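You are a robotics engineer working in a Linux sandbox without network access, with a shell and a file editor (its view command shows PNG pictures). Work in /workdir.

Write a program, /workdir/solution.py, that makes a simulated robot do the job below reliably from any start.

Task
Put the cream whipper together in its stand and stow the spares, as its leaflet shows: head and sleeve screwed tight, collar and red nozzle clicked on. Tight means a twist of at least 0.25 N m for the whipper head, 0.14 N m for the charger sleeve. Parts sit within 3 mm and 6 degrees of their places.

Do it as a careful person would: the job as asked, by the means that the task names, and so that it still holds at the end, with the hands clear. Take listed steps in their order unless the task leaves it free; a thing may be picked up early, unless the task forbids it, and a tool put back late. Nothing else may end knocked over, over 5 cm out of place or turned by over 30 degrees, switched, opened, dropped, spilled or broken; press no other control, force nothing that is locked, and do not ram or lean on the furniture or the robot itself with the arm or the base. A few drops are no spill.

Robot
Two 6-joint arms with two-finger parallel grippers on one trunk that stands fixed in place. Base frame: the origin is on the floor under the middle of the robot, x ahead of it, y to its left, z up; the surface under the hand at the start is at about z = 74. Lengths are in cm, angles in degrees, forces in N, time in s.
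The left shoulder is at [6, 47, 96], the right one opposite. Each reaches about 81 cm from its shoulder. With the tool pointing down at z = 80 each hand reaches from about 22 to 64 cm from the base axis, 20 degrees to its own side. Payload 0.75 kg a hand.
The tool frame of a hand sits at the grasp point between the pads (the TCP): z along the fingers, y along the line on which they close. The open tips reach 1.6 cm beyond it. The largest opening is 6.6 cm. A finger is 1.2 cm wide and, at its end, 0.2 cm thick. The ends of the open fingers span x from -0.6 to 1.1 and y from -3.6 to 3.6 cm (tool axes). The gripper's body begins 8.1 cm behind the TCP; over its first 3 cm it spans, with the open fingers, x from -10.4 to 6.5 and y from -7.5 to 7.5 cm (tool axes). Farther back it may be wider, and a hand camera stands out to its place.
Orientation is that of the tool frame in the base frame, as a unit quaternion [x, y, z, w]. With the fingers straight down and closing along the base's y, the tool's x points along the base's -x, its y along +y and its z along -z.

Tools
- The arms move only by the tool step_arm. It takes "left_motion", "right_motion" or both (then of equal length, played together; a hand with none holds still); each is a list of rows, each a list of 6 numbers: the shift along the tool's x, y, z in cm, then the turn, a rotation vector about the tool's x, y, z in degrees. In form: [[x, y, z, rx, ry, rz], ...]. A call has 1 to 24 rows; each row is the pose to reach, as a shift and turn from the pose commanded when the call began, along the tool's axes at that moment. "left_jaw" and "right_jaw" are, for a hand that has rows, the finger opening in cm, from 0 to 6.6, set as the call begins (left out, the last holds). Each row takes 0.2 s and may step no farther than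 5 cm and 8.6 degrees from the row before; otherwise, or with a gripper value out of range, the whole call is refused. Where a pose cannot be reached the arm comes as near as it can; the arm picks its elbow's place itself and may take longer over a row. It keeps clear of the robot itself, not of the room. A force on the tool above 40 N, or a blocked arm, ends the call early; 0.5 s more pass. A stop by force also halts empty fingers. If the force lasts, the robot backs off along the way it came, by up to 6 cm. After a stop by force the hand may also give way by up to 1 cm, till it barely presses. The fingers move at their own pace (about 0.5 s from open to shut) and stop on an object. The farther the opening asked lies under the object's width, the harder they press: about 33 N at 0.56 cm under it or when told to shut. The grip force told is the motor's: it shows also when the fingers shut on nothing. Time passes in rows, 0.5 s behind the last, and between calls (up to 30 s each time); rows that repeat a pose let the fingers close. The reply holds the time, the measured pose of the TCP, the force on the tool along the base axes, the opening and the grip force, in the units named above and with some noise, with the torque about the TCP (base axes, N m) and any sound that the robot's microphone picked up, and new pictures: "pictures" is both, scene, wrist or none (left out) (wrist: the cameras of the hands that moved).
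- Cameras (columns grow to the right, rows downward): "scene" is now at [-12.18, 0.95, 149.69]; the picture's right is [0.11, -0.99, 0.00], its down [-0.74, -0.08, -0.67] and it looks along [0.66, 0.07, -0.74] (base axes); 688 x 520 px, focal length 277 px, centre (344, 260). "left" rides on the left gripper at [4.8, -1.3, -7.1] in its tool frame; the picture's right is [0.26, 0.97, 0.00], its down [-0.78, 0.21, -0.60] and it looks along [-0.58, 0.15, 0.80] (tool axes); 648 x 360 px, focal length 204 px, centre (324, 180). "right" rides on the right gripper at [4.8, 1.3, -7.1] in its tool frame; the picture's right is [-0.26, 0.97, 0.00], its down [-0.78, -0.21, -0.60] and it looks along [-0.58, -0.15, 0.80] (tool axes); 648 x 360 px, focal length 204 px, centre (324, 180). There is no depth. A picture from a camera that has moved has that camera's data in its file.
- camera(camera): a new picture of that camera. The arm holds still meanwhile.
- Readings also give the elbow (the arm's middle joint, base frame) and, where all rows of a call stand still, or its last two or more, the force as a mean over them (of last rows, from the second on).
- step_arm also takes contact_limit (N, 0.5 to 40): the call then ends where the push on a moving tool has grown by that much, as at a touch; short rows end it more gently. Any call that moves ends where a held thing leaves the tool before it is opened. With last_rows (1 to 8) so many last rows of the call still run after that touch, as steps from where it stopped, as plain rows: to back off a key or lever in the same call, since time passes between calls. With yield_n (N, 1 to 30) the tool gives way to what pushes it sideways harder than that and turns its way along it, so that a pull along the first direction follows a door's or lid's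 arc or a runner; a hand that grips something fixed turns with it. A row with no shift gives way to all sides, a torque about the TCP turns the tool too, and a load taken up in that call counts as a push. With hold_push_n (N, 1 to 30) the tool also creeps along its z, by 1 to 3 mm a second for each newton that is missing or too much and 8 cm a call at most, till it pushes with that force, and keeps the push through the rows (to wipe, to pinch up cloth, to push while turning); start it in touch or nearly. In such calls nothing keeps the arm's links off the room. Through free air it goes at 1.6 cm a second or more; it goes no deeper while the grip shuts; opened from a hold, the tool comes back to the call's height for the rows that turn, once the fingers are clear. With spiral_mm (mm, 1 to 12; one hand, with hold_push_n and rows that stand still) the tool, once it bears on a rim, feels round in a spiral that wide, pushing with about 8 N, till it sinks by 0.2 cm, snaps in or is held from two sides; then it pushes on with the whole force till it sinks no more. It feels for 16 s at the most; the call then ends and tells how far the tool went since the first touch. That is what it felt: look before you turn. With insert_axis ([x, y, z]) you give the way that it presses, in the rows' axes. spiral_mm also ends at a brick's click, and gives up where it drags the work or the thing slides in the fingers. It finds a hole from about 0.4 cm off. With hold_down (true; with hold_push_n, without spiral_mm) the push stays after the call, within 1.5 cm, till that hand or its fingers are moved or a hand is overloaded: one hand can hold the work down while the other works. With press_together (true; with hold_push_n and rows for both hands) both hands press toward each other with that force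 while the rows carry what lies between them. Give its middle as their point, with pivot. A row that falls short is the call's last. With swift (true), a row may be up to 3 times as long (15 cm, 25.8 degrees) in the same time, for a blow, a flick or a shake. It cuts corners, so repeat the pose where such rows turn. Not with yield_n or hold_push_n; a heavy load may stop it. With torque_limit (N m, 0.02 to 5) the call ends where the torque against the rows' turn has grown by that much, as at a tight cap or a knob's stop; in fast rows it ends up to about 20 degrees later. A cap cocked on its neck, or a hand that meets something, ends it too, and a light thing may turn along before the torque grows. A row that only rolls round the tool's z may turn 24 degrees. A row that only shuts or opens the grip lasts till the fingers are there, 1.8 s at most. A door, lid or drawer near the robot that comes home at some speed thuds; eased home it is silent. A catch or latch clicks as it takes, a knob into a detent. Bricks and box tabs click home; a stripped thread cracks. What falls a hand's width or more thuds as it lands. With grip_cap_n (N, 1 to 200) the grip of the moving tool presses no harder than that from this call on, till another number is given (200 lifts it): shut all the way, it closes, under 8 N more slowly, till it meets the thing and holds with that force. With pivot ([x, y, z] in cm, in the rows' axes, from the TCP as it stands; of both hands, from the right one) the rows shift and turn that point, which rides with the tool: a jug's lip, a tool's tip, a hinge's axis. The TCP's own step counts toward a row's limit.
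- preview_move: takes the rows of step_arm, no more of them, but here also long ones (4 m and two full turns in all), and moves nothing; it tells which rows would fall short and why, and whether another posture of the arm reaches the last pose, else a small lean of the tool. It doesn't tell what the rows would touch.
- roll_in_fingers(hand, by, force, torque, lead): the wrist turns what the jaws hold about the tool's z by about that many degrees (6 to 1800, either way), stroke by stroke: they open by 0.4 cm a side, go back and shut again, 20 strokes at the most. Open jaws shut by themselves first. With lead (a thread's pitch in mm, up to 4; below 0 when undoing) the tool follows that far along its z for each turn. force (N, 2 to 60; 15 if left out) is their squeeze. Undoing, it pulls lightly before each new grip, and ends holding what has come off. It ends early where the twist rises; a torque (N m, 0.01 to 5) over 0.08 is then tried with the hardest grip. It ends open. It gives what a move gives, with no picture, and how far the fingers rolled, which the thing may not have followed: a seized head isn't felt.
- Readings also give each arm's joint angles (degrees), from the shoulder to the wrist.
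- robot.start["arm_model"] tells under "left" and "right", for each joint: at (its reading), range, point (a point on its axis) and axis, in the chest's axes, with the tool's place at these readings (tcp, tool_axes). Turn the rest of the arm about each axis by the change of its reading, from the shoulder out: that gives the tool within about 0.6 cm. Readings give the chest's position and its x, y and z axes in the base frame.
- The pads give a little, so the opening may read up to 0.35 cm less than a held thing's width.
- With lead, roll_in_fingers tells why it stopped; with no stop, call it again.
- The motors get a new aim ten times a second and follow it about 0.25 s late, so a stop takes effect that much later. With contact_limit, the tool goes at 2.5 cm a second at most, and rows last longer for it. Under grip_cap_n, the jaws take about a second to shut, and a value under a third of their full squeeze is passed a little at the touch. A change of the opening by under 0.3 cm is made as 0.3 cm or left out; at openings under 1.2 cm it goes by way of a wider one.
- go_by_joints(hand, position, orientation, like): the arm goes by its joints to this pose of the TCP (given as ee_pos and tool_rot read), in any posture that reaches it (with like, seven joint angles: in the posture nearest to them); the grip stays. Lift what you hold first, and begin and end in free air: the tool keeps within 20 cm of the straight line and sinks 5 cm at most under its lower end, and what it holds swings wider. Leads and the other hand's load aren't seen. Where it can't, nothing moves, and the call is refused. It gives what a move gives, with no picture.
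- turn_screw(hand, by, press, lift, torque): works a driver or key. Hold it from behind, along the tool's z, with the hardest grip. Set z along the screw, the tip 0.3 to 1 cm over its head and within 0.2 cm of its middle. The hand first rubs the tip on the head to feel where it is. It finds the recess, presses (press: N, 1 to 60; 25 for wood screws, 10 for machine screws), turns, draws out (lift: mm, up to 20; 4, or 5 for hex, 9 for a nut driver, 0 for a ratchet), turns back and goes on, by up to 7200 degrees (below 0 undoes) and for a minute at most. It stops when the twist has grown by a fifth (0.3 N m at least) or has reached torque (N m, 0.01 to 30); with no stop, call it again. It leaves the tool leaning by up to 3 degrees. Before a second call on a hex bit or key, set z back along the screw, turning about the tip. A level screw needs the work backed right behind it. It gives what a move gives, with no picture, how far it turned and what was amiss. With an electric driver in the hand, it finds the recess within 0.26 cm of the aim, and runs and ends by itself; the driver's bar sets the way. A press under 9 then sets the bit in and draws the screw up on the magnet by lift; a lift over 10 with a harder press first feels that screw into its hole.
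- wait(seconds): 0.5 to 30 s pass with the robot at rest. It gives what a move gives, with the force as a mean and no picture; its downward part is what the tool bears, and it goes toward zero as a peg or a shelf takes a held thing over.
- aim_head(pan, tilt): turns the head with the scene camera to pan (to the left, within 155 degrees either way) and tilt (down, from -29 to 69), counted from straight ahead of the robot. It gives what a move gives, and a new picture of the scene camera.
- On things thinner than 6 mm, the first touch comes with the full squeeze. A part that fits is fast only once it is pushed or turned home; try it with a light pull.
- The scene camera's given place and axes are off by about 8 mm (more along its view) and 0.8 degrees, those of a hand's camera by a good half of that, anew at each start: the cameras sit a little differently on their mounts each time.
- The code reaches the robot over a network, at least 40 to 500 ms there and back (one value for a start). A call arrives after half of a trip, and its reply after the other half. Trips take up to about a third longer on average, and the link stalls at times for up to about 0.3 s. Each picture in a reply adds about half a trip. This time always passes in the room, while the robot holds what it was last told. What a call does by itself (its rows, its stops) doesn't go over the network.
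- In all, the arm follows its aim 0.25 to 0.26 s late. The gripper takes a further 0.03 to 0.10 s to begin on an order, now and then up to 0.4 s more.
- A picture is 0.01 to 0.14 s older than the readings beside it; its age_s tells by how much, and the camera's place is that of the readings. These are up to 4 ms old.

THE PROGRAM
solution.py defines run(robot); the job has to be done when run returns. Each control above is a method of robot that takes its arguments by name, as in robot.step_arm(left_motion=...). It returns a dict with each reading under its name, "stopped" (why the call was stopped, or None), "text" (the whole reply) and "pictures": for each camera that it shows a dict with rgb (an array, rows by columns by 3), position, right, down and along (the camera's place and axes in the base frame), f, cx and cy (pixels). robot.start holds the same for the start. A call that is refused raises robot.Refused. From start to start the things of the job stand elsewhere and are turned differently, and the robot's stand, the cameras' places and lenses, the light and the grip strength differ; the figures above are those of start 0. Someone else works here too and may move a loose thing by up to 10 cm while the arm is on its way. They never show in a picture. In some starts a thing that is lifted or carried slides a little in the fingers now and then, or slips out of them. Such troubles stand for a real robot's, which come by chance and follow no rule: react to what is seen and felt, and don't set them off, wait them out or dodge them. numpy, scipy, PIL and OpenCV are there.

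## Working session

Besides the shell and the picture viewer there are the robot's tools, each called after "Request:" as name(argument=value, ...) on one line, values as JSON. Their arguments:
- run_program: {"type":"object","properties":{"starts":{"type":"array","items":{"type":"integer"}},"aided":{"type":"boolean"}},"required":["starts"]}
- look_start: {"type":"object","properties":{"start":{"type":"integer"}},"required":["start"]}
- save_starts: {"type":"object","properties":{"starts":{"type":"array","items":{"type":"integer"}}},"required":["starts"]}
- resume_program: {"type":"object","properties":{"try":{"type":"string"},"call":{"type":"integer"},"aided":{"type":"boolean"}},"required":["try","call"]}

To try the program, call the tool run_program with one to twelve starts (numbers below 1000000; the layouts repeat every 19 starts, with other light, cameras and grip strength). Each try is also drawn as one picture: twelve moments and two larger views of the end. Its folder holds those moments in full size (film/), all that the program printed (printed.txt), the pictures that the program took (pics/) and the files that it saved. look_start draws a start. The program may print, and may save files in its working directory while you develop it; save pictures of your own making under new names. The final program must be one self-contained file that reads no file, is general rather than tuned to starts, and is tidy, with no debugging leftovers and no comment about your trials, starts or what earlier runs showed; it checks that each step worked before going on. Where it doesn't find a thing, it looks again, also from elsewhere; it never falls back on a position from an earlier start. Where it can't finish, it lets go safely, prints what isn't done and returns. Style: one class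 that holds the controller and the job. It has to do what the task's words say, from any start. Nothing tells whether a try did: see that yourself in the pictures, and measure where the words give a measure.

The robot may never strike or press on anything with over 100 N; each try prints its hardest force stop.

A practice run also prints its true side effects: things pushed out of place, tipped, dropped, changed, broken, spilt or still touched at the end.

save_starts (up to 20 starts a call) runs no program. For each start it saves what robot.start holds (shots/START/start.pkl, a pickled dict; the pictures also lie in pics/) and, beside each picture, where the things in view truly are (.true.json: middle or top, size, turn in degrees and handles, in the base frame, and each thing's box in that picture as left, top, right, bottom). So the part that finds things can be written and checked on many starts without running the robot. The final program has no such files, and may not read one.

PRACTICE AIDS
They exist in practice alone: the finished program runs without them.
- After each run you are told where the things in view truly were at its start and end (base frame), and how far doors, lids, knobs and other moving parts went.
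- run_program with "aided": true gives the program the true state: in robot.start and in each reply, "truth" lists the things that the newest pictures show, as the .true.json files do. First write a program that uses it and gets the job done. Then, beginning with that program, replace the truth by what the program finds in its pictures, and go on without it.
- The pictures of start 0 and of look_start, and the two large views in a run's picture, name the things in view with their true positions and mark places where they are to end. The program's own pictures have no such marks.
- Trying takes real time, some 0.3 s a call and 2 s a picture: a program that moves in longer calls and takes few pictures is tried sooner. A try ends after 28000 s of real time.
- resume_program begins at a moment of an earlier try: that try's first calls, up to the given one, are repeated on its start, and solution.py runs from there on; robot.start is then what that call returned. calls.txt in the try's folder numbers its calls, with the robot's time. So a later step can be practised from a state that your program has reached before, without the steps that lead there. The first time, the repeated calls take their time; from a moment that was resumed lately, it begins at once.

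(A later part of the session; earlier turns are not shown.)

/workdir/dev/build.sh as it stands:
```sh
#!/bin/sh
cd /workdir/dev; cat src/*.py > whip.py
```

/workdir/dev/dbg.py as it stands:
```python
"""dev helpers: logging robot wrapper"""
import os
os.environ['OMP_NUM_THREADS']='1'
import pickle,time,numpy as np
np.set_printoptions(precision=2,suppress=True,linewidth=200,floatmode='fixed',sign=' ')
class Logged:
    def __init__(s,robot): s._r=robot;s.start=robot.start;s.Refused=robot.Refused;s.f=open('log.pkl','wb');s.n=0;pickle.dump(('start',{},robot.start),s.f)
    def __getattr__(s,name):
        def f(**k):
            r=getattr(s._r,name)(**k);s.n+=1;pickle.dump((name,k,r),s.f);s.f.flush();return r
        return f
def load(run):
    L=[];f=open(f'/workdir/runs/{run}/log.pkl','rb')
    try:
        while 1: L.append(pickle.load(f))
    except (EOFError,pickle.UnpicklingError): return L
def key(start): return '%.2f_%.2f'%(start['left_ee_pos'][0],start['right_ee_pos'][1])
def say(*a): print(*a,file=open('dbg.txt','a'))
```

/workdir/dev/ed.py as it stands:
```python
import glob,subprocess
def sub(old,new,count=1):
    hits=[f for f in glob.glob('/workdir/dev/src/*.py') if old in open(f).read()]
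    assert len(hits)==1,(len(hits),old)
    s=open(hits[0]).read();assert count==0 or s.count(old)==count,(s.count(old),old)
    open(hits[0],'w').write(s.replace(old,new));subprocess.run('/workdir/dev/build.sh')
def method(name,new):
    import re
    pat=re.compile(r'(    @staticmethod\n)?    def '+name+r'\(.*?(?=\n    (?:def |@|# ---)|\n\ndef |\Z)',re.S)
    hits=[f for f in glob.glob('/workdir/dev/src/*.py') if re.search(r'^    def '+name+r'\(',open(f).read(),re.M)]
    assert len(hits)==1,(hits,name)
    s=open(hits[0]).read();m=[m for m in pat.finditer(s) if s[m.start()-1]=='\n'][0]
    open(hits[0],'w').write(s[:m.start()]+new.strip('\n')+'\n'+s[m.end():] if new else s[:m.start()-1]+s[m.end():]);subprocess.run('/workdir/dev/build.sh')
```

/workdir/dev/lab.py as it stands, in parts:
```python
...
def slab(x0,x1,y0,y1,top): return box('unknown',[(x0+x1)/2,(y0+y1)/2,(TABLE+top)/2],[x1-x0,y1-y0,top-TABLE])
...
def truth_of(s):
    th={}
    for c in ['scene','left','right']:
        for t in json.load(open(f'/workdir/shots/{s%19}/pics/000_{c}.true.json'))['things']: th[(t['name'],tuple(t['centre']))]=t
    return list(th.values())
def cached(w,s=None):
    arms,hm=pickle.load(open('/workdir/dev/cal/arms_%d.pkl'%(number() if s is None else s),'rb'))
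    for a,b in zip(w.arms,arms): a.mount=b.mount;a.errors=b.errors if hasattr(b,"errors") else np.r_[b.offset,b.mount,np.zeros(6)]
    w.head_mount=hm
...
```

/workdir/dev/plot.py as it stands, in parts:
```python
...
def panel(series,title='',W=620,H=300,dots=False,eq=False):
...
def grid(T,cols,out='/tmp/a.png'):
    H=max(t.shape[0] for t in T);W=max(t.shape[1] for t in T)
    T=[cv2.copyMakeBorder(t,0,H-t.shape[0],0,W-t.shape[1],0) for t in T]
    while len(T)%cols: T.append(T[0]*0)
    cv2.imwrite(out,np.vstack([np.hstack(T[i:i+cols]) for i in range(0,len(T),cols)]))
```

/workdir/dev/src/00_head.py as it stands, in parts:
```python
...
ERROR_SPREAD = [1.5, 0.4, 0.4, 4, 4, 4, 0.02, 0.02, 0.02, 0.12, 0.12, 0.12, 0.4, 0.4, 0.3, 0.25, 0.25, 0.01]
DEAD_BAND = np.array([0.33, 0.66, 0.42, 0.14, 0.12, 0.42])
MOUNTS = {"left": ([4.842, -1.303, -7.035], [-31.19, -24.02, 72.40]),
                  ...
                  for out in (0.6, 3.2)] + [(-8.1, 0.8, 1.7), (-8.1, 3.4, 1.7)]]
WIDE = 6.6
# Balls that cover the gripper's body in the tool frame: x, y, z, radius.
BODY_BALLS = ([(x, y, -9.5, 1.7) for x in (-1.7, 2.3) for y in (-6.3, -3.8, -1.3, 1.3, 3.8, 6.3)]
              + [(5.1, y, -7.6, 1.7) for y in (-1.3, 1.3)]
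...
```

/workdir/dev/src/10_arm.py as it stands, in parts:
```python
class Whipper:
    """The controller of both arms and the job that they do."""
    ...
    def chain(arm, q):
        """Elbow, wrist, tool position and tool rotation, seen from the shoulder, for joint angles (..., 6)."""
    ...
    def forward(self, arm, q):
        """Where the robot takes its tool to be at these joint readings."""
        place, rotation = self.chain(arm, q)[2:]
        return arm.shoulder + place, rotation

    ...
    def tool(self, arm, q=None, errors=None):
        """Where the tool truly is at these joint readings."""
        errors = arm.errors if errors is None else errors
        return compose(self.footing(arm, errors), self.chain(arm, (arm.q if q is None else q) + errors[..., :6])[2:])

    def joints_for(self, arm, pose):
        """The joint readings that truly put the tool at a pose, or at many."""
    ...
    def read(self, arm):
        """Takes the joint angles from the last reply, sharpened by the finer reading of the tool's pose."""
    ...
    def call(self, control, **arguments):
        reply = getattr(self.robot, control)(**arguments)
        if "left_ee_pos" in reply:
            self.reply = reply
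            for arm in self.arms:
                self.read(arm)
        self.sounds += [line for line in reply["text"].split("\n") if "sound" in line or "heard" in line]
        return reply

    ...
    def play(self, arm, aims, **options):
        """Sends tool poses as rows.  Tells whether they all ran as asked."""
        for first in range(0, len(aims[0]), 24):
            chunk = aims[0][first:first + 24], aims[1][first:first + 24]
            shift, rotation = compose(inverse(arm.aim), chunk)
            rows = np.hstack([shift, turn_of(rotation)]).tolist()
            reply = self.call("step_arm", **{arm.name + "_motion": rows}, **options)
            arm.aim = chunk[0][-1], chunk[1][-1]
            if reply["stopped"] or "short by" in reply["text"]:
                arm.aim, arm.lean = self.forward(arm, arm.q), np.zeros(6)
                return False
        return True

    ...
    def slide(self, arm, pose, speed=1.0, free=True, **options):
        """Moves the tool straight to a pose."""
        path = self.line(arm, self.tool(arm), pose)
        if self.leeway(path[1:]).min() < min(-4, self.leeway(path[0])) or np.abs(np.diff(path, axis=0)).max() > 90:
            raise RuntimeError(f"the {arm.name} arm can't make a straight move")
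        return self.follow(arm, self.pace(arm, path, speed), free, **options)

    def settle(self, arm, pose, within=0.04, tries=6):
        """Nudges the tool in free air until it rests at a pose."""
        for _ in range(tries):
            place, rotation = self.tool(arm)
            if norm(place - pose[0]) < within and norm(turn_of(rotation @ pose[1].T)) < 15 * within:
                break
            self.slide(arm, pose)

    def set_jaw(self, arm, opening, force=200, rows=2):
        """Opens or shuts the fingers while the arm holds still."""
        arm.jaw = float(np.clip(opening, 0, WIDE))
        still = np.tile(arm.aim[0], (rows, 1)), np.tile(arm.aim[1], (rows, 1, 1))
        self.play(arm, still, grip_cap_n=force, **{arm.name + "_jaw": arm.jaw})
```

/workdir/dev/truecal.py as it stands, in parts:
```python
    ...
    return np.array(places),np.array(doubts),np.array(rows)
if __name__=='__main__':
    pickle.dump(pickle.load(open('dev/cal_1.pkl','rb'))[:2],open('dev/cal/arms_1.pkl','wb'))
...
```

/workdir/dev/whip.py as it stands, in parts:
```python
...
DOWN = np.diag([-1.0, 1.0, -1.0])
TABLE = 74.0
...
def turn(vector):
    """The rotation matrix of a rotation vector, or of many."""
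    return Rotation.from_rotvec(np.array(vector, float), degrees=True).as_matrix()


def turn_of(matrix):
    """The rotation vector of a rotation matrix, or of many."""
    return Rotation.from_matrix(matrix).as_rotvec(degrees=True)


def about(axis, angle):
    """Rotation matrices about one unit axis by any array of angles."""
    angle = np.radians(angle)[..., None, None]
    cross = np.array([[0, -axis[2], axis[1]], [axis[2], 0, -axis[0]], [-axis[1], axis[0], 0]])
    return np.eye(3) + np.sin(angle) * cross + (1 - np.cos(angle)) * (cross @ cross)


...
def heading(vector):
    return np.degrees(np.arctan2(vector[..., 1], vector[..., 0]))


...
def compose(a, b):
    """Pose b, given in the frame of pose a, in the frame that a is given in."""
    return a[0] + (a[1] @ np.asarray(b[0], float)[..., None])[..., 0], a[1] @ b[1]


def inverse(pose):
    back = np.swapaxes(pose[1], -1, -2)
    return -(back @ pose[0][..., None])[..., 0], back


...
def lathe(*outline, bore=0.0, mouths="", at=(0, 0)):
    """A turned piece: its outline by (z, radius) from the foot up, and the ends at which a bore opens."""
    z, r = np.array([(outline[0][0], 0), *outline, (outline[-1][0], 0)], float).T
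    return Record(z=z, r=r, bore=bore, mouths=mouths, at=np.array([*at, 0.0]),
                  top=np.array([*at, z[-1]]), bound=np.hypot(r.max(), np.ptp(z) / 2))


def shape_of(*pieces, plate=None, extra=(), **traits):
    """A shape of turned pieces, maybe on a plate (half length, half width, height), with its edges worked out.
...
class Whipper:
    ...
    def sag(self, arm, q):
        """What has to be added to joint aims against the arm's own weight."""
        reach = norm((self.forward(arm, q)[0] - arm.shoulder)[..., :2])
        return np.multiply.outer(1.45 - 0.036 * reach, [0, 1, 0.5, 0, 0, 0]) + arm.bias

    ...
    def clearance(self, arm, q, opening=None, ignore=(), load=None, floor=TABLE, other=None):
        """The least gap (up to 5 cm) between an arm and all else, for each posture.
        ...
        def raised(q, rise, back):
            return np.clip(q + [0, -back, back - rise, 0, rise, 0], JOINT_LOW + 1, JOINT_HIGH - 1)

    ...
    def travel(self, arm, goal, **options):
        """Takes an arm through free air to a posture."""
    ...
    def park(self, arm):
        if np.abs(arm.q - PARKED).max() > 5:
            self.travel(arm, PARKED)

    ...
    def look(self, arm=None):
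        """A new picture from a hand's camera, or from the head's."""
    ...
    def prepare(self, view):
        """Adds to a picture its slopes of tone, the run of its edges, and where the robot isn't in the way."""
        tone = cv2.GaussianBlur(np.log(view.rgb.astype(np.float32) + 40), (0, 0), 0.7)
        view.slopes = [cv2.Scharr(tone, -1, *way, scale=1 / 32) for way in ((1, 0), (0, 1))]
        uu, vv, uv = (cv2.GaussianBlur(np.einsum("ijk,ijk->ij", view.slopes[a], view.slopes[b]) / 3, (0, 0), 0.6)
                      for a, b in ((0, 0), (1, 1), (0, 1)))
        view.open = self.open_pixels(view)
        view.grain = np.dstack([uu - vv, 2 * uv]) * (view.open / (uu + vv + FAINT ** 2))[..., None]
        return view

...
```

View /tmp/a.png

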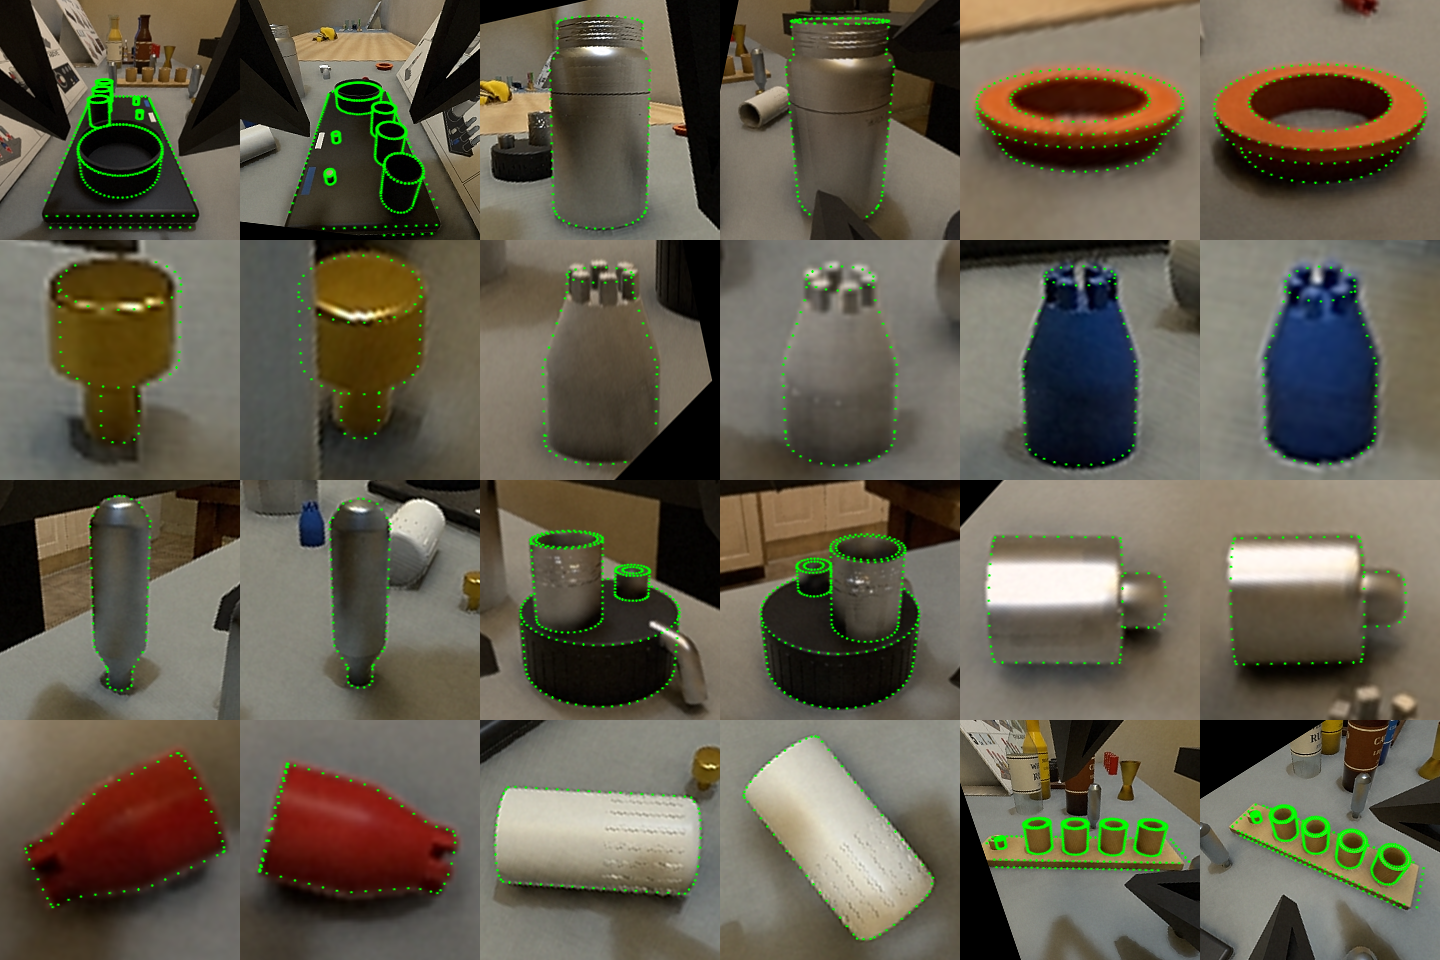

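```bash
cd /workdir && cat > dev/src/08_parts.py <<'E'


# ---------------------------------------------------------------- the things
CUP = lathe((1.4, 3.45), (3.4, 3.45), bore=3.17, mouths="top", at=(-6.5, 0))
TUBES = [lathe((1.4, 1.27), (4.6, 1.27), bore=1.05, mouths="top", at=(x, 2.6)) for x in (1.07, 5.07, 9.07)]
PEGS = [lathe((1.4, 0.39), (2.25, 0.39), at=(x, -2.6)) for x in (2.55, 7.57)]
INLET = lathe((2.4, 1.2), (5.2, 1.2), bore=1.0, mouths="top", at=(1.47, 0))
OUTLET = lathe((2.4, 0.69), (3.4, 0.69), bore=0.39, mouths="top", at=(-1.75, 0))
STAND = shape_of(CUP, *TUBES, *PEGS, plate=(11.2, 5.2, 1.35))
FLASK = shape_of(lathe((0, 2.7), (0.12, 2.92), (0.35, 3), (9.1, 3), (9.8, 2.52), (11.5, 2.52), bore=2.23, mouths="top"))
SEAL = shape_of(lathe((0, 2.0), (0.8, 2.1), (0.8, 2.5), (1.1, 2.5), bore=1.68, mouths="top foot"))
HEAD = shape_of(lathe((0, 3), (2.4, 3)), INLET, OUTLET, extra=[(0, 3.7, 0, 2.8, 0, 0.75, 0.4)])
PIN = shape_of(lathe((0, 0.25), (0.88, 0.25), (0.88, 0.6), (1.7, 0.6)))
COLLAR = shape_of(lathe((0, 1.05), (2.03, 1.05), (2.03, 0.45), (2.65, 0.45), (2.8, 0.33), bore=0.8, mouths="foot"))
NOZZLE = shape_of(lathe((0, 0.84), (1.15, 0.84), (2.2, 0.5), (2.57, 0.5), bore=0.6, mouths="foot"))
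CHARGER = shape_of(lathe((0, 0.43), (0.7, 0.43), (1.6, 0.9), (5.8, 0.9), (6.3, 0.56), (6.5, 0.15)))
SLEEVE = shape_of(lathe((0, 1.55), (5.78, 1.55), (6, 1.3), bore=1.32, mouths="foot"))
BLOCK = shape_of(*[lathe((1, 1.38), (4, 1.38), bore=1.08, mouths="top", at=(x, 0)) for x in (-8, -4, 0, 4)],
                 lathe((1, 0.7), (2, 0.7), at=(8.45, 0)), plate=(11, 2.5, 1))
DECK = shape_of(extra=[(0, 0, 3, 10.2, 18.3, 62, 0), (6, 47, 10, 20, 0, 0, 9), (6, -47, 10, 20, 0, 0, 9)])
E
cat > dev/src/50_hands.py <<'E'

    # ------------------------------------------------------------ choosing grips
    @staticmethod
    def grip_at(tilt, height, depth):
        """A part's pose in the tool frame, pinched at a height of its own, so far along the fingers."""
        rotation = about(Y, tilt) @ DOWN
        return np.array([PAD_X, 0, depth]) - height * rotation[:, 2], rotation

    @staticmethod
    def holding(pose, grip, spin=0.0, rise=0.0):
        """The tool's pose that holds a part at a pose, spun about the part's axis and raised."""
        return compose((pose[0] + np.multiply.outer(rise, Z), pose[1] @ about(Z, spin)), inverse(grip))

    def stances(self, arm, pose, grip, spins, opening, rises, ignore, load=None):
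        """For each spin, how awkward it is to have a part at a pose and above it: infinite where it can't be."""
        q = self.joints_for(arm, self.holding(pose, grip, spins[:, None], np.array(rises, float)))
        leeway = np.where(np.ptp(q, axis=1).max(1) < 50, self.leeway(q).min(1), -1)
        cost, fits = np.full(len(spins), np.inf), leeway > 0
        if fits.any():
            gap = self.clearance(arm, q[fits].reshape(-1, 6), opening, ignore, load, TABLE - 0.25)
            gap = gap.reshape(-1, len(rises)).min(1)
            cost[fits] = np.where(gap > 0.3, 1 / np.maximum(gap, 0.3) + 8 / (4 + leeway[fits]), np.inf)
        return cost

    def wrench_lead(self, arm, q, point, force, torque):
        """How far the joints have to be aimed ahead to push at a point with a force and a torque (N m)."""
        place, rotation = self.tool(arm, q + np.vstack([np.zeros(6), 0.01 * np.eye(6)]))
        axes = turn_of(rotation[1:] @ rotation[0].T) / 0.01
        levers = np.degrees(place[1:] - place[0]) / 0.01 + np.cross(axes, point - place[0])
        return np.degrees((levers @ force / 100 + axes @ torque) / STIFFNESS)
E
./py - <<'E'
from ed import *
sub('DEAD_BAND = np','STIFFNESS = np.array([45, 100, 110, 45, 40, 15.0])\nDEAD_BAND = np')
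sub('WIDE = 6.6\n','WIDE = 6.6\nPAD_X = 0.33\n')
sub('''        tone = cv2.GaussianBlur(np.log(view.rgb.astype(np.float32) + 40), (0, 0), 0.7)
        view.slopes = [cv2.Scharr(tone, -1, *way, scale=1 / 32) for way in ((1, 0), (0, 1))]''','''        tone = cv2.GaussianBlur(view.rgb.astype(np.float32), (0, 0), 0.7)
        level = cv2.blur(tone.mean(2), (15, 15))[..., None] + 30
        view.slopes = [cv2.Scharr(tone, -1, *way, scale=1 / 32) / level for way in ((1, 0), (0, 1))]''')
E
cat >> dev/lab.py <<'E'
SH=dict(stand=STAND,flask=FLASK,seal=SEAL,head=HEAD,pin=PIN,collar=COLLAR,nozzle=NOZZLE,charger=CHARGER,sleeve=SLEEVE,block=BLOCK)
def world1(w):
    """start 1 from the truth"""
    w.things=w.things[:1];D={}
    for t in truth_of(1):
        k=t['name'].split()[-1]
        if k not in SH: continue
        yaw=t['yaw']+dict(block=90,sleeve=180,collar=-19.7).get(k,0);R=about(Z,yaw)@about(Y,t['tilt']);p=np.array(t['centre'])-R[:,2]*t['size'][2]/2
        if not t['tilt']: p[2]=74
        if k=='head': p[:2]=32.98,22.63
        if k=='nozzle': k=t['name'].split()[0]
        if k=='charger': k+=str(sum('charger' in d for d in D))
        D[k]=Record(kind=k,shape=SH[t['name'].split()[-1]],pose=(p,R));w.things.append(D[k])
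    w.things+=[slab(20,90,-90,-33,90.5),Record(kind='leaflet',shape=shape_of(extra=[(1,0,0,30.5,1,21,0)]),pose=(np.array([58.6,3.8,74]),about(Z,-2)@about(Y,30)))]
    return Record(**D)
def tell(w,arm,tag=''):
    r=w.reply;n=arm.name
    extra=[l for l in r['text'].split('\n') if not l.startswith(('t:','left_','right_','chest','head pan')) and 'joints allow' not in l]
    say(w.robot.n,tag,'t%.0f'%r['t'],w.tool(arm)[0],'F',r[n+'_force'],'T',r[n+'_ft_torque'],'jaw',r[n+'_opening'],r[n+'_grasp_force'],r['stopped'] or '',*extra)
def truth(w,*names,cam='scene'):
    r=w.robot.camera(camera=cam)
    for t in r['truth']['things'] if isinstance(r['truth'],dict) else r['truth']:
        if any(n in t['name'] for n in names): say('   TRUE',t['name'],t['centre'],'yaw',t['yaw'],'tilt',t['tilt'],{a:b for a,b in t.items() if a not in ('name','centre','size','yaw','tilt','box')})
def snap(w,arm,tag=''):
    v=w.look(arm);v.tag=tag;v.things=[(t.kind,t.pose) for t in w.things];v.held=[(a.held.kind,compose(w.tool(a),a.grip)) for a in w.arms if a.held]
    pickle.dump(v,open('snaps.pkl','ab'));return v
def snaps(run):
    L=[];f=open(f'/workdir/runs/{run}/snaps.pkl','rb')
    try:
        while 1: L.append(pickle.load(f))
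    except EOFError: return L
SP=np.arange(0,360,10.)
def plan(w,arm,t,goal,h,depth,jaw,tilts,ignore=(),rise=3):
    best=None
    for tilt in tilts:
        g=w.grip_at(tilt,h,depth);a=w.stances(arm,t.pose,g,SP,jaw,(0,1.5,rise),[t]);b=w.stances(arm,goal,g,SP,jaw,(0,1.5,rise),[t,*ignore])
        c=a.min()+b.min()+abs(tilt)/60
        if best is None or c<best[0]: best=c,tilt,g,SP[a.argmin()],SP[b.argmin()]
    say('plan',t.kind,best[:2],best[3:]);assert best[0]<99
    return best[2:]
def pick(w,arm,t,g,spin,jaw,rise=3,force=200):
    w.set_jaw(arm,jaw);w.travel(arm,w.joints_for(arm,w.holding(t.pose,g,spin,rise)));w.settle(arm,w.holding(t.pose,g,spin,rise),.1,2)
    P=w.holding(t.pose,g,spin);w.slide(arm,P);say('  err',w.tool(arm)[0]-P[0]);w.settle(arm,P);say('  err',w.tool(arm)[0]-P[0],turn_of(w.tool(arm)[1]@P[1].T))
    w.set_jaw(arm,0,force,6);tell(w,arm,'shut');arm.held,arm.grip=t,g
    w.slide(arm,w.holding(t.pose,g,spin,rise));tell(w,arm,'lifted')
E
cat > solution.py <<'E'
import sys;sys.path.insert(0,'/workdir/dev')
from lab import *
def run(robot):
    w=Whipper(Logged(robot));cached(w);T=world1(w);L,R=w.arms
    w.park(R);w.set_jaw(L,0);D=[]
    for P in ((np.array([47,33,76.]),about(Z,90)@DOWN),(np.array([47,33,75.6]),about(Z,-70)@about(Y,-45)@DOWN)):
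        w.travel(L,w.joints_for(L,(P[0]+3*Z,P[1])));w.slide(L,P);w.slide(L,(P[0]-.7*Z,P[1]),.2,False);tell(w,L,'touch');q=L.q;tip=compose(w.tool(L),([.33,0,1.5],DOWN))[0]
        for f in (2,4,7,10,13,10,4,0):
            qa=q+w.sag(L,q)+w.wrench_lead(L,q,tip,-f*Z,0*Z);w.play(L,w.forward(L,np.tile(qa,(5,1))));tell(w,L,f);D.append((qa,L.q,w.reply))
            if abs(w.reply['left_force'][2])>25: break
        w.slide(L,(P[0]+3*Z,P[1]))
    pickle.dump(D,open('stiff.pkl','wb'))
    goal=compose(T.stand.pose,(CUP.at+1.4*Z,np.eye(3)))
    g,a,b=plan(w,L,T.flask,goal,10.5,.8,6.6,range(-40,41,10),rise=3.5)
    pick(w,L,T.flask,g,a,6.6);snap(w,L);truth(w,'flask')
    w.travel(L,w.joints_for(L,w.holding(goal,g,b,3.5)));w.settle(L,w.holding(goal,g,b,2.4));snap(w,L);truth(w,'flask');say(goal[0])
    for h in (1.6,.8,0,-.6):
        w.slide(L,w.holding(goal,g,b,h),.3,False);tell(w,L,h);say('  at',compose(w.tool(L),g)[0]-goal[0])
    truth(w,'flask','stand')
    for d in (5,10,20,0):
        w.slide(L,w.holding(goal,g,b-d,-.3),.6,False);tell(w,L,'turn %d'%d);say(heading(compose(w.tool(L),g)[1][:,0]));truth(w,'flask','stand')
    w.set_jaw(L,6.6,rows=4);L.held=None;w.slide(L,w.holding(goal,g,b,4));truth(w,'flask','stand')
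E
```

```text
(no output)
```

Request:
run_program(starts=[1], aided=true)

```text
start 1: the program ran to its end; ended at 104 s after 61 calls; force stops 0; side effects: none; picture: runs/012_start1/film.png
truly, at the start (base frame, cm): whipper stand middle [50.0, 1.5, 76.3], turned -88.0 degrees; whipper flask middle [36.7, 13.1, 79.7], turned -156.0 degrees; neck seal middle [57.1, 32.2, 74.5], turned 169.0 degrees; valve pin middle [37.5, -7.9, 74.8], turned -145.0 degrees; white nozzle middle [42.1, 23.7, 75.1], turned -76.0 degrees; blue nozzle middle [35.0, 3.9, 75.1], turned 137.0 degrees; cream charger middle [36.3, -12.8, 77.2], turned -53.0 degrees; cream charger middle [52.0, -15.6, 77.2], turned 58.0 degrees; cream charger middle [41.7, -29.3, 77.2], turned 159.0 degrees; cream charger middle [30.3, -9.4, 77.2], turned 18.0 degrees; whipper head middle [32.9, 23.5, 76.6], turned 10.0 degrees; valve collar middle [41.1, 28.4, 75.0], turned 26.0 degrees; red nozzle middle [51.3, 19.8, 74.8], turned 93.0 degrees; charger sleeve middle [37.9, -2.3, 75.5], turned 39.0 degrees; charger block middle [44.0, -22.0, 76.0], turned -90.0 degrees; cacao liqueur bottle middle [44.0, -36.0, 82.0], turned -90.0 degrees
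truly, at the end (base frame, cm): whipper stand middle [50.0, 1.5, 76.3], turned -88.0 degrees; whipper flask middle [49.8, 7.9, 81.1], turned -116.0 degrees; neck seal middle [57.1, 32.2, 74.5], turned 169.0 degrees; valve pin middle [37.5, -7.9, 74.8], turned -145.0 degrees; white nozzle middle [42.1, 23.7, 75.1], turned -76.0 degrees; blue nozzle middle [35.0, 3.9, 75.1], turned 137.0 degrees; cream charger middle [36.3, -12.8, 77.2], turned -53.0 degrees; cream charger middle [52.0, -15.6, 77.2], turned 58.0 degrees; cream charger middle [41.7, -29.3, 77.2], turned 159.0 degrees; cream charger middle [30.3, -9.4, 77.2], turned 18.0 degrees; whipper head middle [32.9, 23.5, 76.6], turned 10.0 degrees; valve collar middle [41.1, 28.4, 75.0], turned 26.0 degrees; red nozzle middle [51.3, 19.8, 74.8], turned 93.0 degrees; charger sleeve middle [37.9, -2.3, 75.5], turned 39.0 degrees; whipper leaflet middle [68.1, 3.5, 87.3], turned -92.0 degrees; brass jigger middle [34.0, -44.5, 77.7], turned -90.0 degrees
```

```bash
cd /workdir && cat runs/012_start1/dbg.txt
```

```text
5 touch t13 [ 47.00  32.86  75.61] F [-6.5, 1.1, 9.4] T [0.1, 0.09, 0.08] jaw 0.0 24.8 
6 2 t15 [ 46.98  32.85  75.62] F [-3.0, 1.4, 3.6] T [0.0, -0.14, -0.04] jaw 0.0 24.9 
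7 4 t17 [ 46.99  32.86  75.62] F [0.0, 0.4, 7.0] T [-0.04, 0.03, 0.0] jaw 0.0 25.3 
8 7 t19 [ 47.00  32.87  75.60] F [-4.2, 1.3, 16.4] T [-0.11, -0.02, 0.04] jaw 0.0 25.6 
9 10 t20 [ 47.01  32.87  75.59] F [-2.2, 1.3, 22.6] T [-0.13, -0.01, 0.07] jaw 0.0 24.8 
10 13 t22 [ 47.01  32.87  75.59] F [-1.4, 0.3, 27.5] T [-0.03, -0.08, 0.1] jaw 0.0 24.9 
15 touch t36 [ 47.01  32.81  75.76] F [-11.0, 9.1, 23.6] T [-0.08, 0.33, -0.2] jaw 0.0 25.4 
16 2 t37 [ 46.98  32.81  75.78] F [0.7, 2.2, 6.4] T [-0.17, 0.1, -0.13] jaw 0.0 25.2 
17 4 t39 [ 46.97  32.81  75.78] F [-1.8, 2.1, 11.0] T [-0.03, 0.13, 0.02] jaw 0.0 24.6 
18 7 t41 [ 46.98  32.81  75.78] F [-2.0, -0.9, 15.2] T [-0.36, -0.02, -0.11] jaw 0.0 25.2 
19 10 t43 [ 46.99  32.83  75.76] F [-4.8, -0.4, 25.3] T [-0.13, -0.06, 0.1] jaw 0.0 25.1 
plan flask (np.float64(1.0900924449243088), -10) (np.float64(230.0), np.float64(200.0))
  err [ 0.13  0.01  0.07]
  err [-0.04 -0.01 -0.00] [-0.01  0.18 -0.01]
33 shut t67 [ 36.85  13.32  85.66] F [3.2, -2.6, -2.6] T [0.06, 0.14, 0.1] jaw 4.95 32.5 
34 lifted t69 [ 36.67  13.67  87.83] F [0.9, -0.2, -7.5] T [-0.08, -0.06, -0.09] jaw 4.95 32.7 
   TRUE whipper flask [36.5, 13.3, 82.1] yaw -154.0 tilt 1 {'foot_top_z': [76.2, 87.9]}
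   TRUE whipper flask [49.8, 8.1, 83.1] yaw -116.0 tilt 1 {'foot_top_z': [77.3, 88.9]}
[ 49.77   8.00  75.40]
46 1.6 t82 [ 49.68   8.47  88.32] F [-4.4, 4.8, -0.7] T [0.0, -0.19, 0.1] jaw 4.95 32.3 
  at [ 0.10  0.01  1.70]
47 0.8 t84 [ 49.67   8.47  87.54] F [-0.5, 0.6, 0.1] T [0.09, 0.04, -0.06] jaw 4.95 32.3 
  at [ 0.13  0.00  0.91]
48 0 t86 [ 49.69   8.37  86.94] F [-0.4, 1.4, 2.9] T [0.26, 0.07, -0.02] jaw 4.95 32.9 
  at [ 0.16 -0.11  0.31]
49 -0.6 t88 [ 49.78   8.30  86.93] F [3.6, -2.6, 8.7] T [0.23, 0.11, 0.06] jaw 4.95 33.3 
  at [ 0.30 -0.25  0.31]
   TRUE whipper stand [50.0, 1.5, 76.3] yaw -88.0 tilt 0 {'foot_top_z': [74.0, 78.6]}
   TRUE whipper flask [49.9, 7.9, 81.2] yaw -117.0 tilt 0 {'foot_top_z': [75.4, 86.9]}
51 turn 5 t90 [ 49.89   8.38  86.96] F [-11.4, 9.2, 1.1] T [0.03, -0.15, 0.12] jaw 4.95 33.0 
107.02584482121023
   TRUE whipper stand [50.0, 1.5, 76.3] yaw -88.0 tilt 0 {'foot_top_z': [74.0, 78.6]}
   TRUE whipper flask [50.0, 8.0, 81.2] yaw -121.0 tilt 1 {'foot_top_z': [75.4, 87.0]}
53 turn 10 t92 [ 49.89   8.35  86.95] F [3.3, -2.8, 3.4] T [0.17, 0.01, 0.14] jaw 4.95 33.3 
101.85175049298127
   TRUE whipper stand [50.0, 1.5, 76.3] yaw -88.0 tilt 0 {'foot_top_z': [74.0, 78.6]}
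   TRUE whipper flask [50.0, 8.0, 81.2] yaw -127.0 tilt 1 {'foot_top_z': [75.4, 87.0]}
55 turn 20 t95 [ 49.95   8.40  86.92] F [-11.8, 9.7, 0.8] T [0.02, -0.08, 0.12] jaw 4.95 32.8 
92.09609358484823
   TRUE whipper stand [50.0, 1.5, 76.3] yaw -88.0 tilt 0 {'foot_top_z': [74.0, 78.6]}
   TRUE whipper flask [50.0, 8.0, 81.2] yaw -136.0 tilt 0 {'foot_top_z': [75.4, 87.0]}
57 turn 0 t98 [ 49.70   8.27  86.93] F [11.0, -8.4, 1.9] T [0.02, 0.11, -0.2] jaw 4.95 33.1 
111.72968477787373
   TRUE whipper stand [50.0, 1.5, 76.3] yaw -88.0 tilt 0 {'foot_top_z': [74.0, 78.6]}
   TRUE whipper flask [49.8, 7.9, 81.2] yaw -116.0 tilt 1 {'foot_top_z': [75.4, 87.0]}
   TRUE whipper stand [50.0, 1.5, 76.3] yaw -88.0 tilt 0 {'foot_top_z': [74.0, 78.6]}
   TRUE whipper flask [49.8, 7.9, 81.1] yaw -116.0 tilt 0 {'foot_top_z': [75.4, 86.9]}
```

```bash
cd /workdir && cat > dev/replay.py <<'E'
from prof import *
def replay(run):
    L=load(run);w=Whipper(Record(start=L[0][2]));out=[]
    for i,(n,k,r) in enumerate(L[1:],1):
        if 'left_ee_pos' not in r: continue
        w.reply=r
        for a in w.arms:
            w.read(a)
            if a.name+'_motion' in k:
                row=np.array(k[a.name+'_motion'][-1]);a.aim=compose(a.aim,(row[:3],turn(row[3:])))
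                if r['stopped'] or 'short by' in r['text']: a.aim=w.forward(a,a.q);continue
                tau=-np.radians(w.wrench_lead(a,a.q,w.tool(a)[0],np.array(r[a.name+'_force']),np.array(r[a.name+'_ft_torque'])))*STIFFNESS
                out.append(Record(i=i,side=a.side,q=a.q,qa=w.joints_for(a,a.aim),tau=tau,sag=w.sag(a,a.q),r=r))
    return w,out
if __name__=='__main__':
    w,D=replay('012_start1');D+=replay('010_start1')[1]
    e=np.array([d.qa-d.q-d.sag for d in D]);t=np.array([d.tau for d in D]);n=len(replay('012_start1')[1])
    grid([panel([(e[n:,j],t[n:,j]),(e[:n,j],t[:n,j])],'j%d'%(j+1),400,260,dots=True) for j in range(6)],3)
    print([np.degrees(np.polyfit(e[:n,j],t[:n,j],1)[0]).round(1) for j in range(6)])
E
./py dev/replay.py
```

```text
[np.float64(14.9), np.float64(157.4), np.float64(187.8), np.float64(16.6), np.float64(58.6), np.float64(4.1)]
```

View /tmp/a.png

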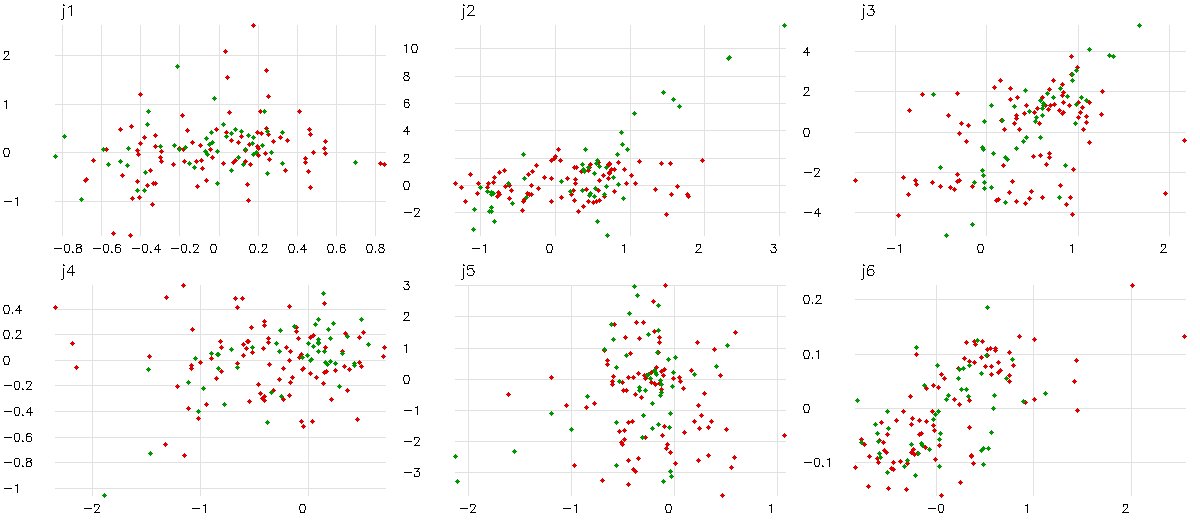

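```bash
cd /workdir && ./py - <<'E'
from ed import *
sub('[45, 100, 110, 45, 40, 15.0]','[43, 265, 227, 78, 37, 10.4]')
E
cat > dev/sagfit.py <<'E'
from prof import *
from scipy.optimize import least_squares
def data(run,upto=999):
    L=load(run);w=Whipper(Record(start=L[0][2]));out={};seg=[0,0]
    for i,(n,k,r) in enumerate(L[1:upto],1):
        if 'left_ee_pos' not in r: continue
        w.reply=r
        for s,a in enumerate(w.arms):
            w.read(a)
            if n=='wait' and (s,seg[s]) in out: out[s,seg[s]][-1][1]=a.q
            if a.name+'_motion' in k:
                rows=np.array(k[a.name+'_motion']);A=compose(a.aim,(rows[:,:3],turn(rows[:,3:])));qa=np.vstack([w.joints_for(a,a.aim),w.joints_for(a,A)]);a.aim=A[0][-1],A[1][-1]
                if r['stopped'] or 'short by' in r['text']: a.aim=w.forward(a,a.q);seg[s]+=1;continue
                if len(rows)<24: out.setdefault((s,seg[s]),[]).append([qa[-1],a.q,qa[-1]-qa[-2]])
    return w,{k:np.array(v) for k,v in out.items() if len(v)>6}
def feats(w,a,q):
    def U(q):
        e,wr,p,R=w.chain(a,q);return np.stack([e[:,2]/30,np.cos(np.radians(q[:,1]+100)),(wr-e)[:,2]/30,R[:,2,0],R[:,2,2]],1)
    return np.stack([np.degrees(U(q+.01*d)-U(q))/.01 for d in np.eye(6)],1)*np.degrees(1/STIFFNESS)[:,None]
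if __name__=='__main__':
  for run in sys.argv[1:]:
    w,D=data(run)
    for (s,seg),d in D.items():
        a=w.arms[s];qa,q,dq=d[:,0],d[:,1],d[:,2];F=feats(w,a,q);ok=np.abs(dq)>.05;A=w.forward(a,qa)
        def res(x,g):
            G=compose((np.array([35,0,100])+g*x[:3],turn(g*x[3:6])),(A[0]-[35,0,100],A[1]))
            return np.r_[((w.joints_for(a,G)-q-F@x[6:11]-np.sign(dq)*x[11:17]-(1-g)*x[:6])*ok).ravel(),.001*x,x[7]]
        for g in (0,1):
            r=least_squares(res,np.zeros(17),args=(g,),loss='soft_l1',f_scale=.1)
            print(run,s,seg,len(q),'GJ'[1-g],r.x[:6],r.x[6:11],r.x[11:],'|',r.fun[:-18].reshape(-1,6).std(0))
E
sed -i '1a import sys' dev/sagfit.py; ./py dev/sagfit.py 010_start1 009_start1
```

```text
010_start1 1 0 13 J [ 0.01  2.23  2.31  0.26 -0.12 -0.05] [ 5.77 -0.00  8.77 -0.03  0.40] [ 0.33  0.72  0.07  0.12  0.26  0.34] | [ 0.34  0.20  0.24  0.08  0.26  0.25]
010_start1 1 0 13 G [ 0.03  0.07  0.86  0.73 -0.80  0.02] [ 4.82 -0.00  0.91 -0.00  0.19] [ 0.34  0.76  0.12  0.14  0.12  0.34] | [ 0.17  0.20  0.14  0.10  0.23  0.07]
010_start1 0 0 19 J [-0.12  0.48 -0.63 -0.35 -0.05  0.14] [10.44 -0.01 -4.96 -0.06 -0.03] [ 0.31  0.76  0.35  0.09  0.23  0.35] | [ 0.11  0.29  0.35  0.18  0.27  0.19]
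010_start1 0 0 19 G [ 0.03 -0.10  0.94 -0.72 -0.87 -0.08] [ 4.58 -0.01  1.62 -0.12  0.17] [ 0.29  0.75  0.39  0.16  0.15  0.29] | [ 0.08  0.23  0.29  0.16  0.20  0.26]
010_start1 0 3 15 J [ 0.13  0.35  1.10 -0.72 -0.38  0.40] [ 4.72 -0.00  2.86  0.19  0.82] [ 0.29  0.42  0.02  0.04  0.13  0.60] | [ 0.31  0.29  0.36  0.20  0.22  0.15]
010_start1 0 3 15 G [ 0.32 -0.00  0.67 -0.76 -0.11  0.26] [ 4.92 -0.01  0.95  0.04  0.72] [ 0.25  0.39  0.25  0.08  0.10  0.35] | [ 0.15  0.31  0.26  0.12  0.20  0.14]
010_start1 1 4 12 J [-0.17  0.03 -0.06 -1.28  0.38  0.97] [-3.98 -0.00  1.93 -0.13 -0.07] [ 0.36  0.66  0.34  0.08  0.10  0.65] | [ 0.12  0.20  0.39  0.40  0.49  0.33]
010_start1 1 4 12 G [-0.15 -0.07  1.17  1.61  0.28  0.07] [ 3.32  0.02  1.50 -0.01  0.38] [ 0.33  0.74  0.35  0.11  0.08  0.25] | [ 0.05  0.22  0.34  0.19  0.19  0.23]
009_start1 1 0 14 J [ 0.07  0.39 -0.15 -0.10 -0.20  0.13] [ 3.73 -0.00  0.45  0.24 -0.48] [ 0.09  0.47 -0.02  0.29 -0.06  0.56] | [ 0.48  0.22  0.44  0.45  0.21  0.58]
009_start1 1 0 14 G [ 0.05  0.10  1.29  1.05 -1.01  0.05] [ 3.60 -0.03  2.46  0.03  0.59] [ 0.30  0.46  0.29  0.09 -0.11  0.48] | [ 0.22  0.14  0.31  0.09  0.11  0.16]
009_start1 0 0 9 J [ 0.05  1.04  0.59 -0.05 -0.03  0.23] [ 7.15  0.00  4.35  0.14  0.17] [ 0.10  0.57  0.32 -0.48  0.05  0.54] | [ 0.26  0.19  0.82  0.64  0.42  0.44]
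009_start1 0 0 9 G [ 0.07 -0.17  1.12 -0.86 -1.09 -0.11] [ 2.91 -0.05  2.48 -0.07  0.27] [ 0.29  0.36  0.30  0.29  0.06  0.41] | [ 0.15  0.12  0.09  0.21  0.13  0.18]
```

```bash
cd /workdir && cat > dev/sagfit2.py <<'E'
from sagfit import *
S=[]
for run in sys.argv[1:]:
    w,D=data(run);S+=[(w.arms[s],d,feats(w,w.arms[s],d[:,1]),w.forward(w.arms[s],d[:,0])) for (s,seg),d in D.items()]
def res(x):
    o=[]
    for i,(a,d,F,A) in enumerate(S):
        g=x[13+6*i:19+6*i];G=compose((np.array([35,0,100])+g[:3],turn(g[3:6])),(A[0]-[35,0,100],A[1]));dr=F@x[:5]
        o.append((((w.joints_for(a,G)-d[:,1]+180)%360-180-dr-np.sign(d[:,2])*(x[5:11]+dr*[0,x[11],x[12],0,0,0]))*(np.abs(d[:,2])>.05)*(d[:,1,4:5]>15)).ravel())
    return np.r_[np.concatenate(o),.001*x]
r=least_squares(res,np.zeros(13+6*len(S)),loss='soft_l1',f_scale=.1);e=r.fun[:-len(r.x)].reshape(-1,6);dq=np.vstack([s[1][:,2] for s in S])
print(r.x[:5],r.x[5:13],1.48*np.median(np.abs(e),0))
grid([panel([(np.clip(dq[:,j],-1.5,1.5),np.clip(e[:,j],-1,1))],'j%d'%(j+1),400,220,dots=True) for j in range(6)],3)
E
./py dev/sagfit2.py 010_start1 009_start1 007_start1 007_start2 007_start10
```

```text
Traceback (most recent call last):
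  File "/workdir/dev/sagfit2.py", line 4, in <module>
    w,D=data(run);S+=[(w.arms[s],d,feats(w,w.arms[s],d[:,1]),w.forward(w.arms[s],d[:,0])) for (s,seg),d in D.items()]
        ~~~~^^^^^
  File "/workdir/dev/sagfit.py", line 5, in data
    L=load(run);w=Whipper(Record(start=L[0][2]));out={};seg=[0,0]
                  ~~~~~~~^^^^^^^^^^^^^^^^^^^^^^^
  File "/workdir/dev/whip.py", line 205, in __init__
    self.read(arm)
    ~~~~~~~~~^^^^^
  File "/workdir/dev/whip.py", line 263, in read
    q = np.delete(np.array(self.reply[arm.name + "_joint angles"], float), 2)
                           ~~~~~~~~~~^^^^^^^^^^^^^^^^^^^^^^^^^^^^
TypeError: tuple indices must be integers or slices, not str
```

View /tmp/a.png

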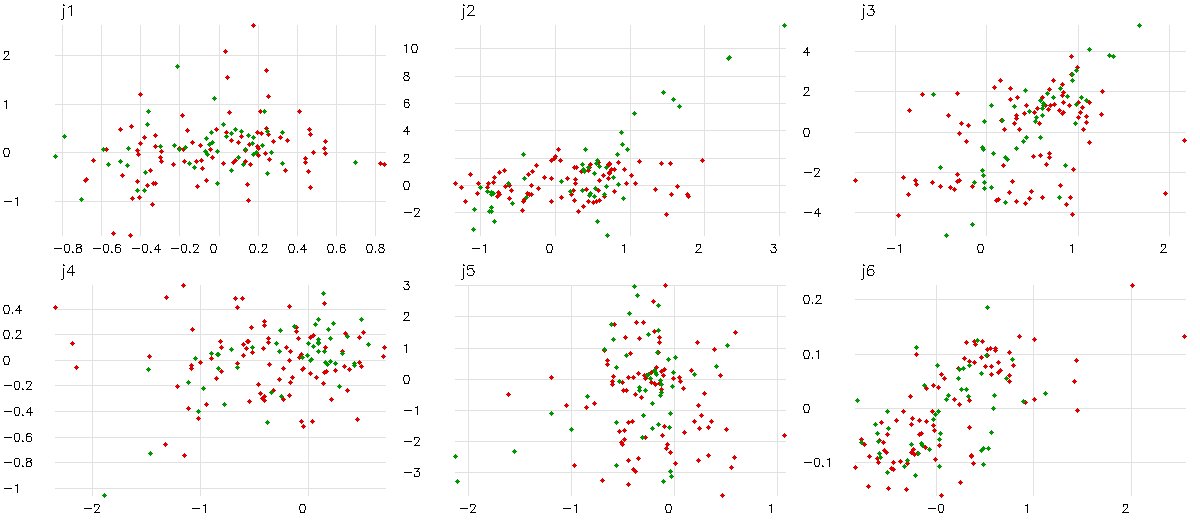

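```bash
cd /workdir && ./py dev/sagfit2.py 010_start1 009_start1 011_start1
```

```text
[ 4.16 -0.17  2.38 -0.01  0.40] [ 0.28  0.18  0.57  0.13  0.06  0.37 -0.51  0.48] [ 0.07  0.15  0.17  0.08  0.13  0.17]
```

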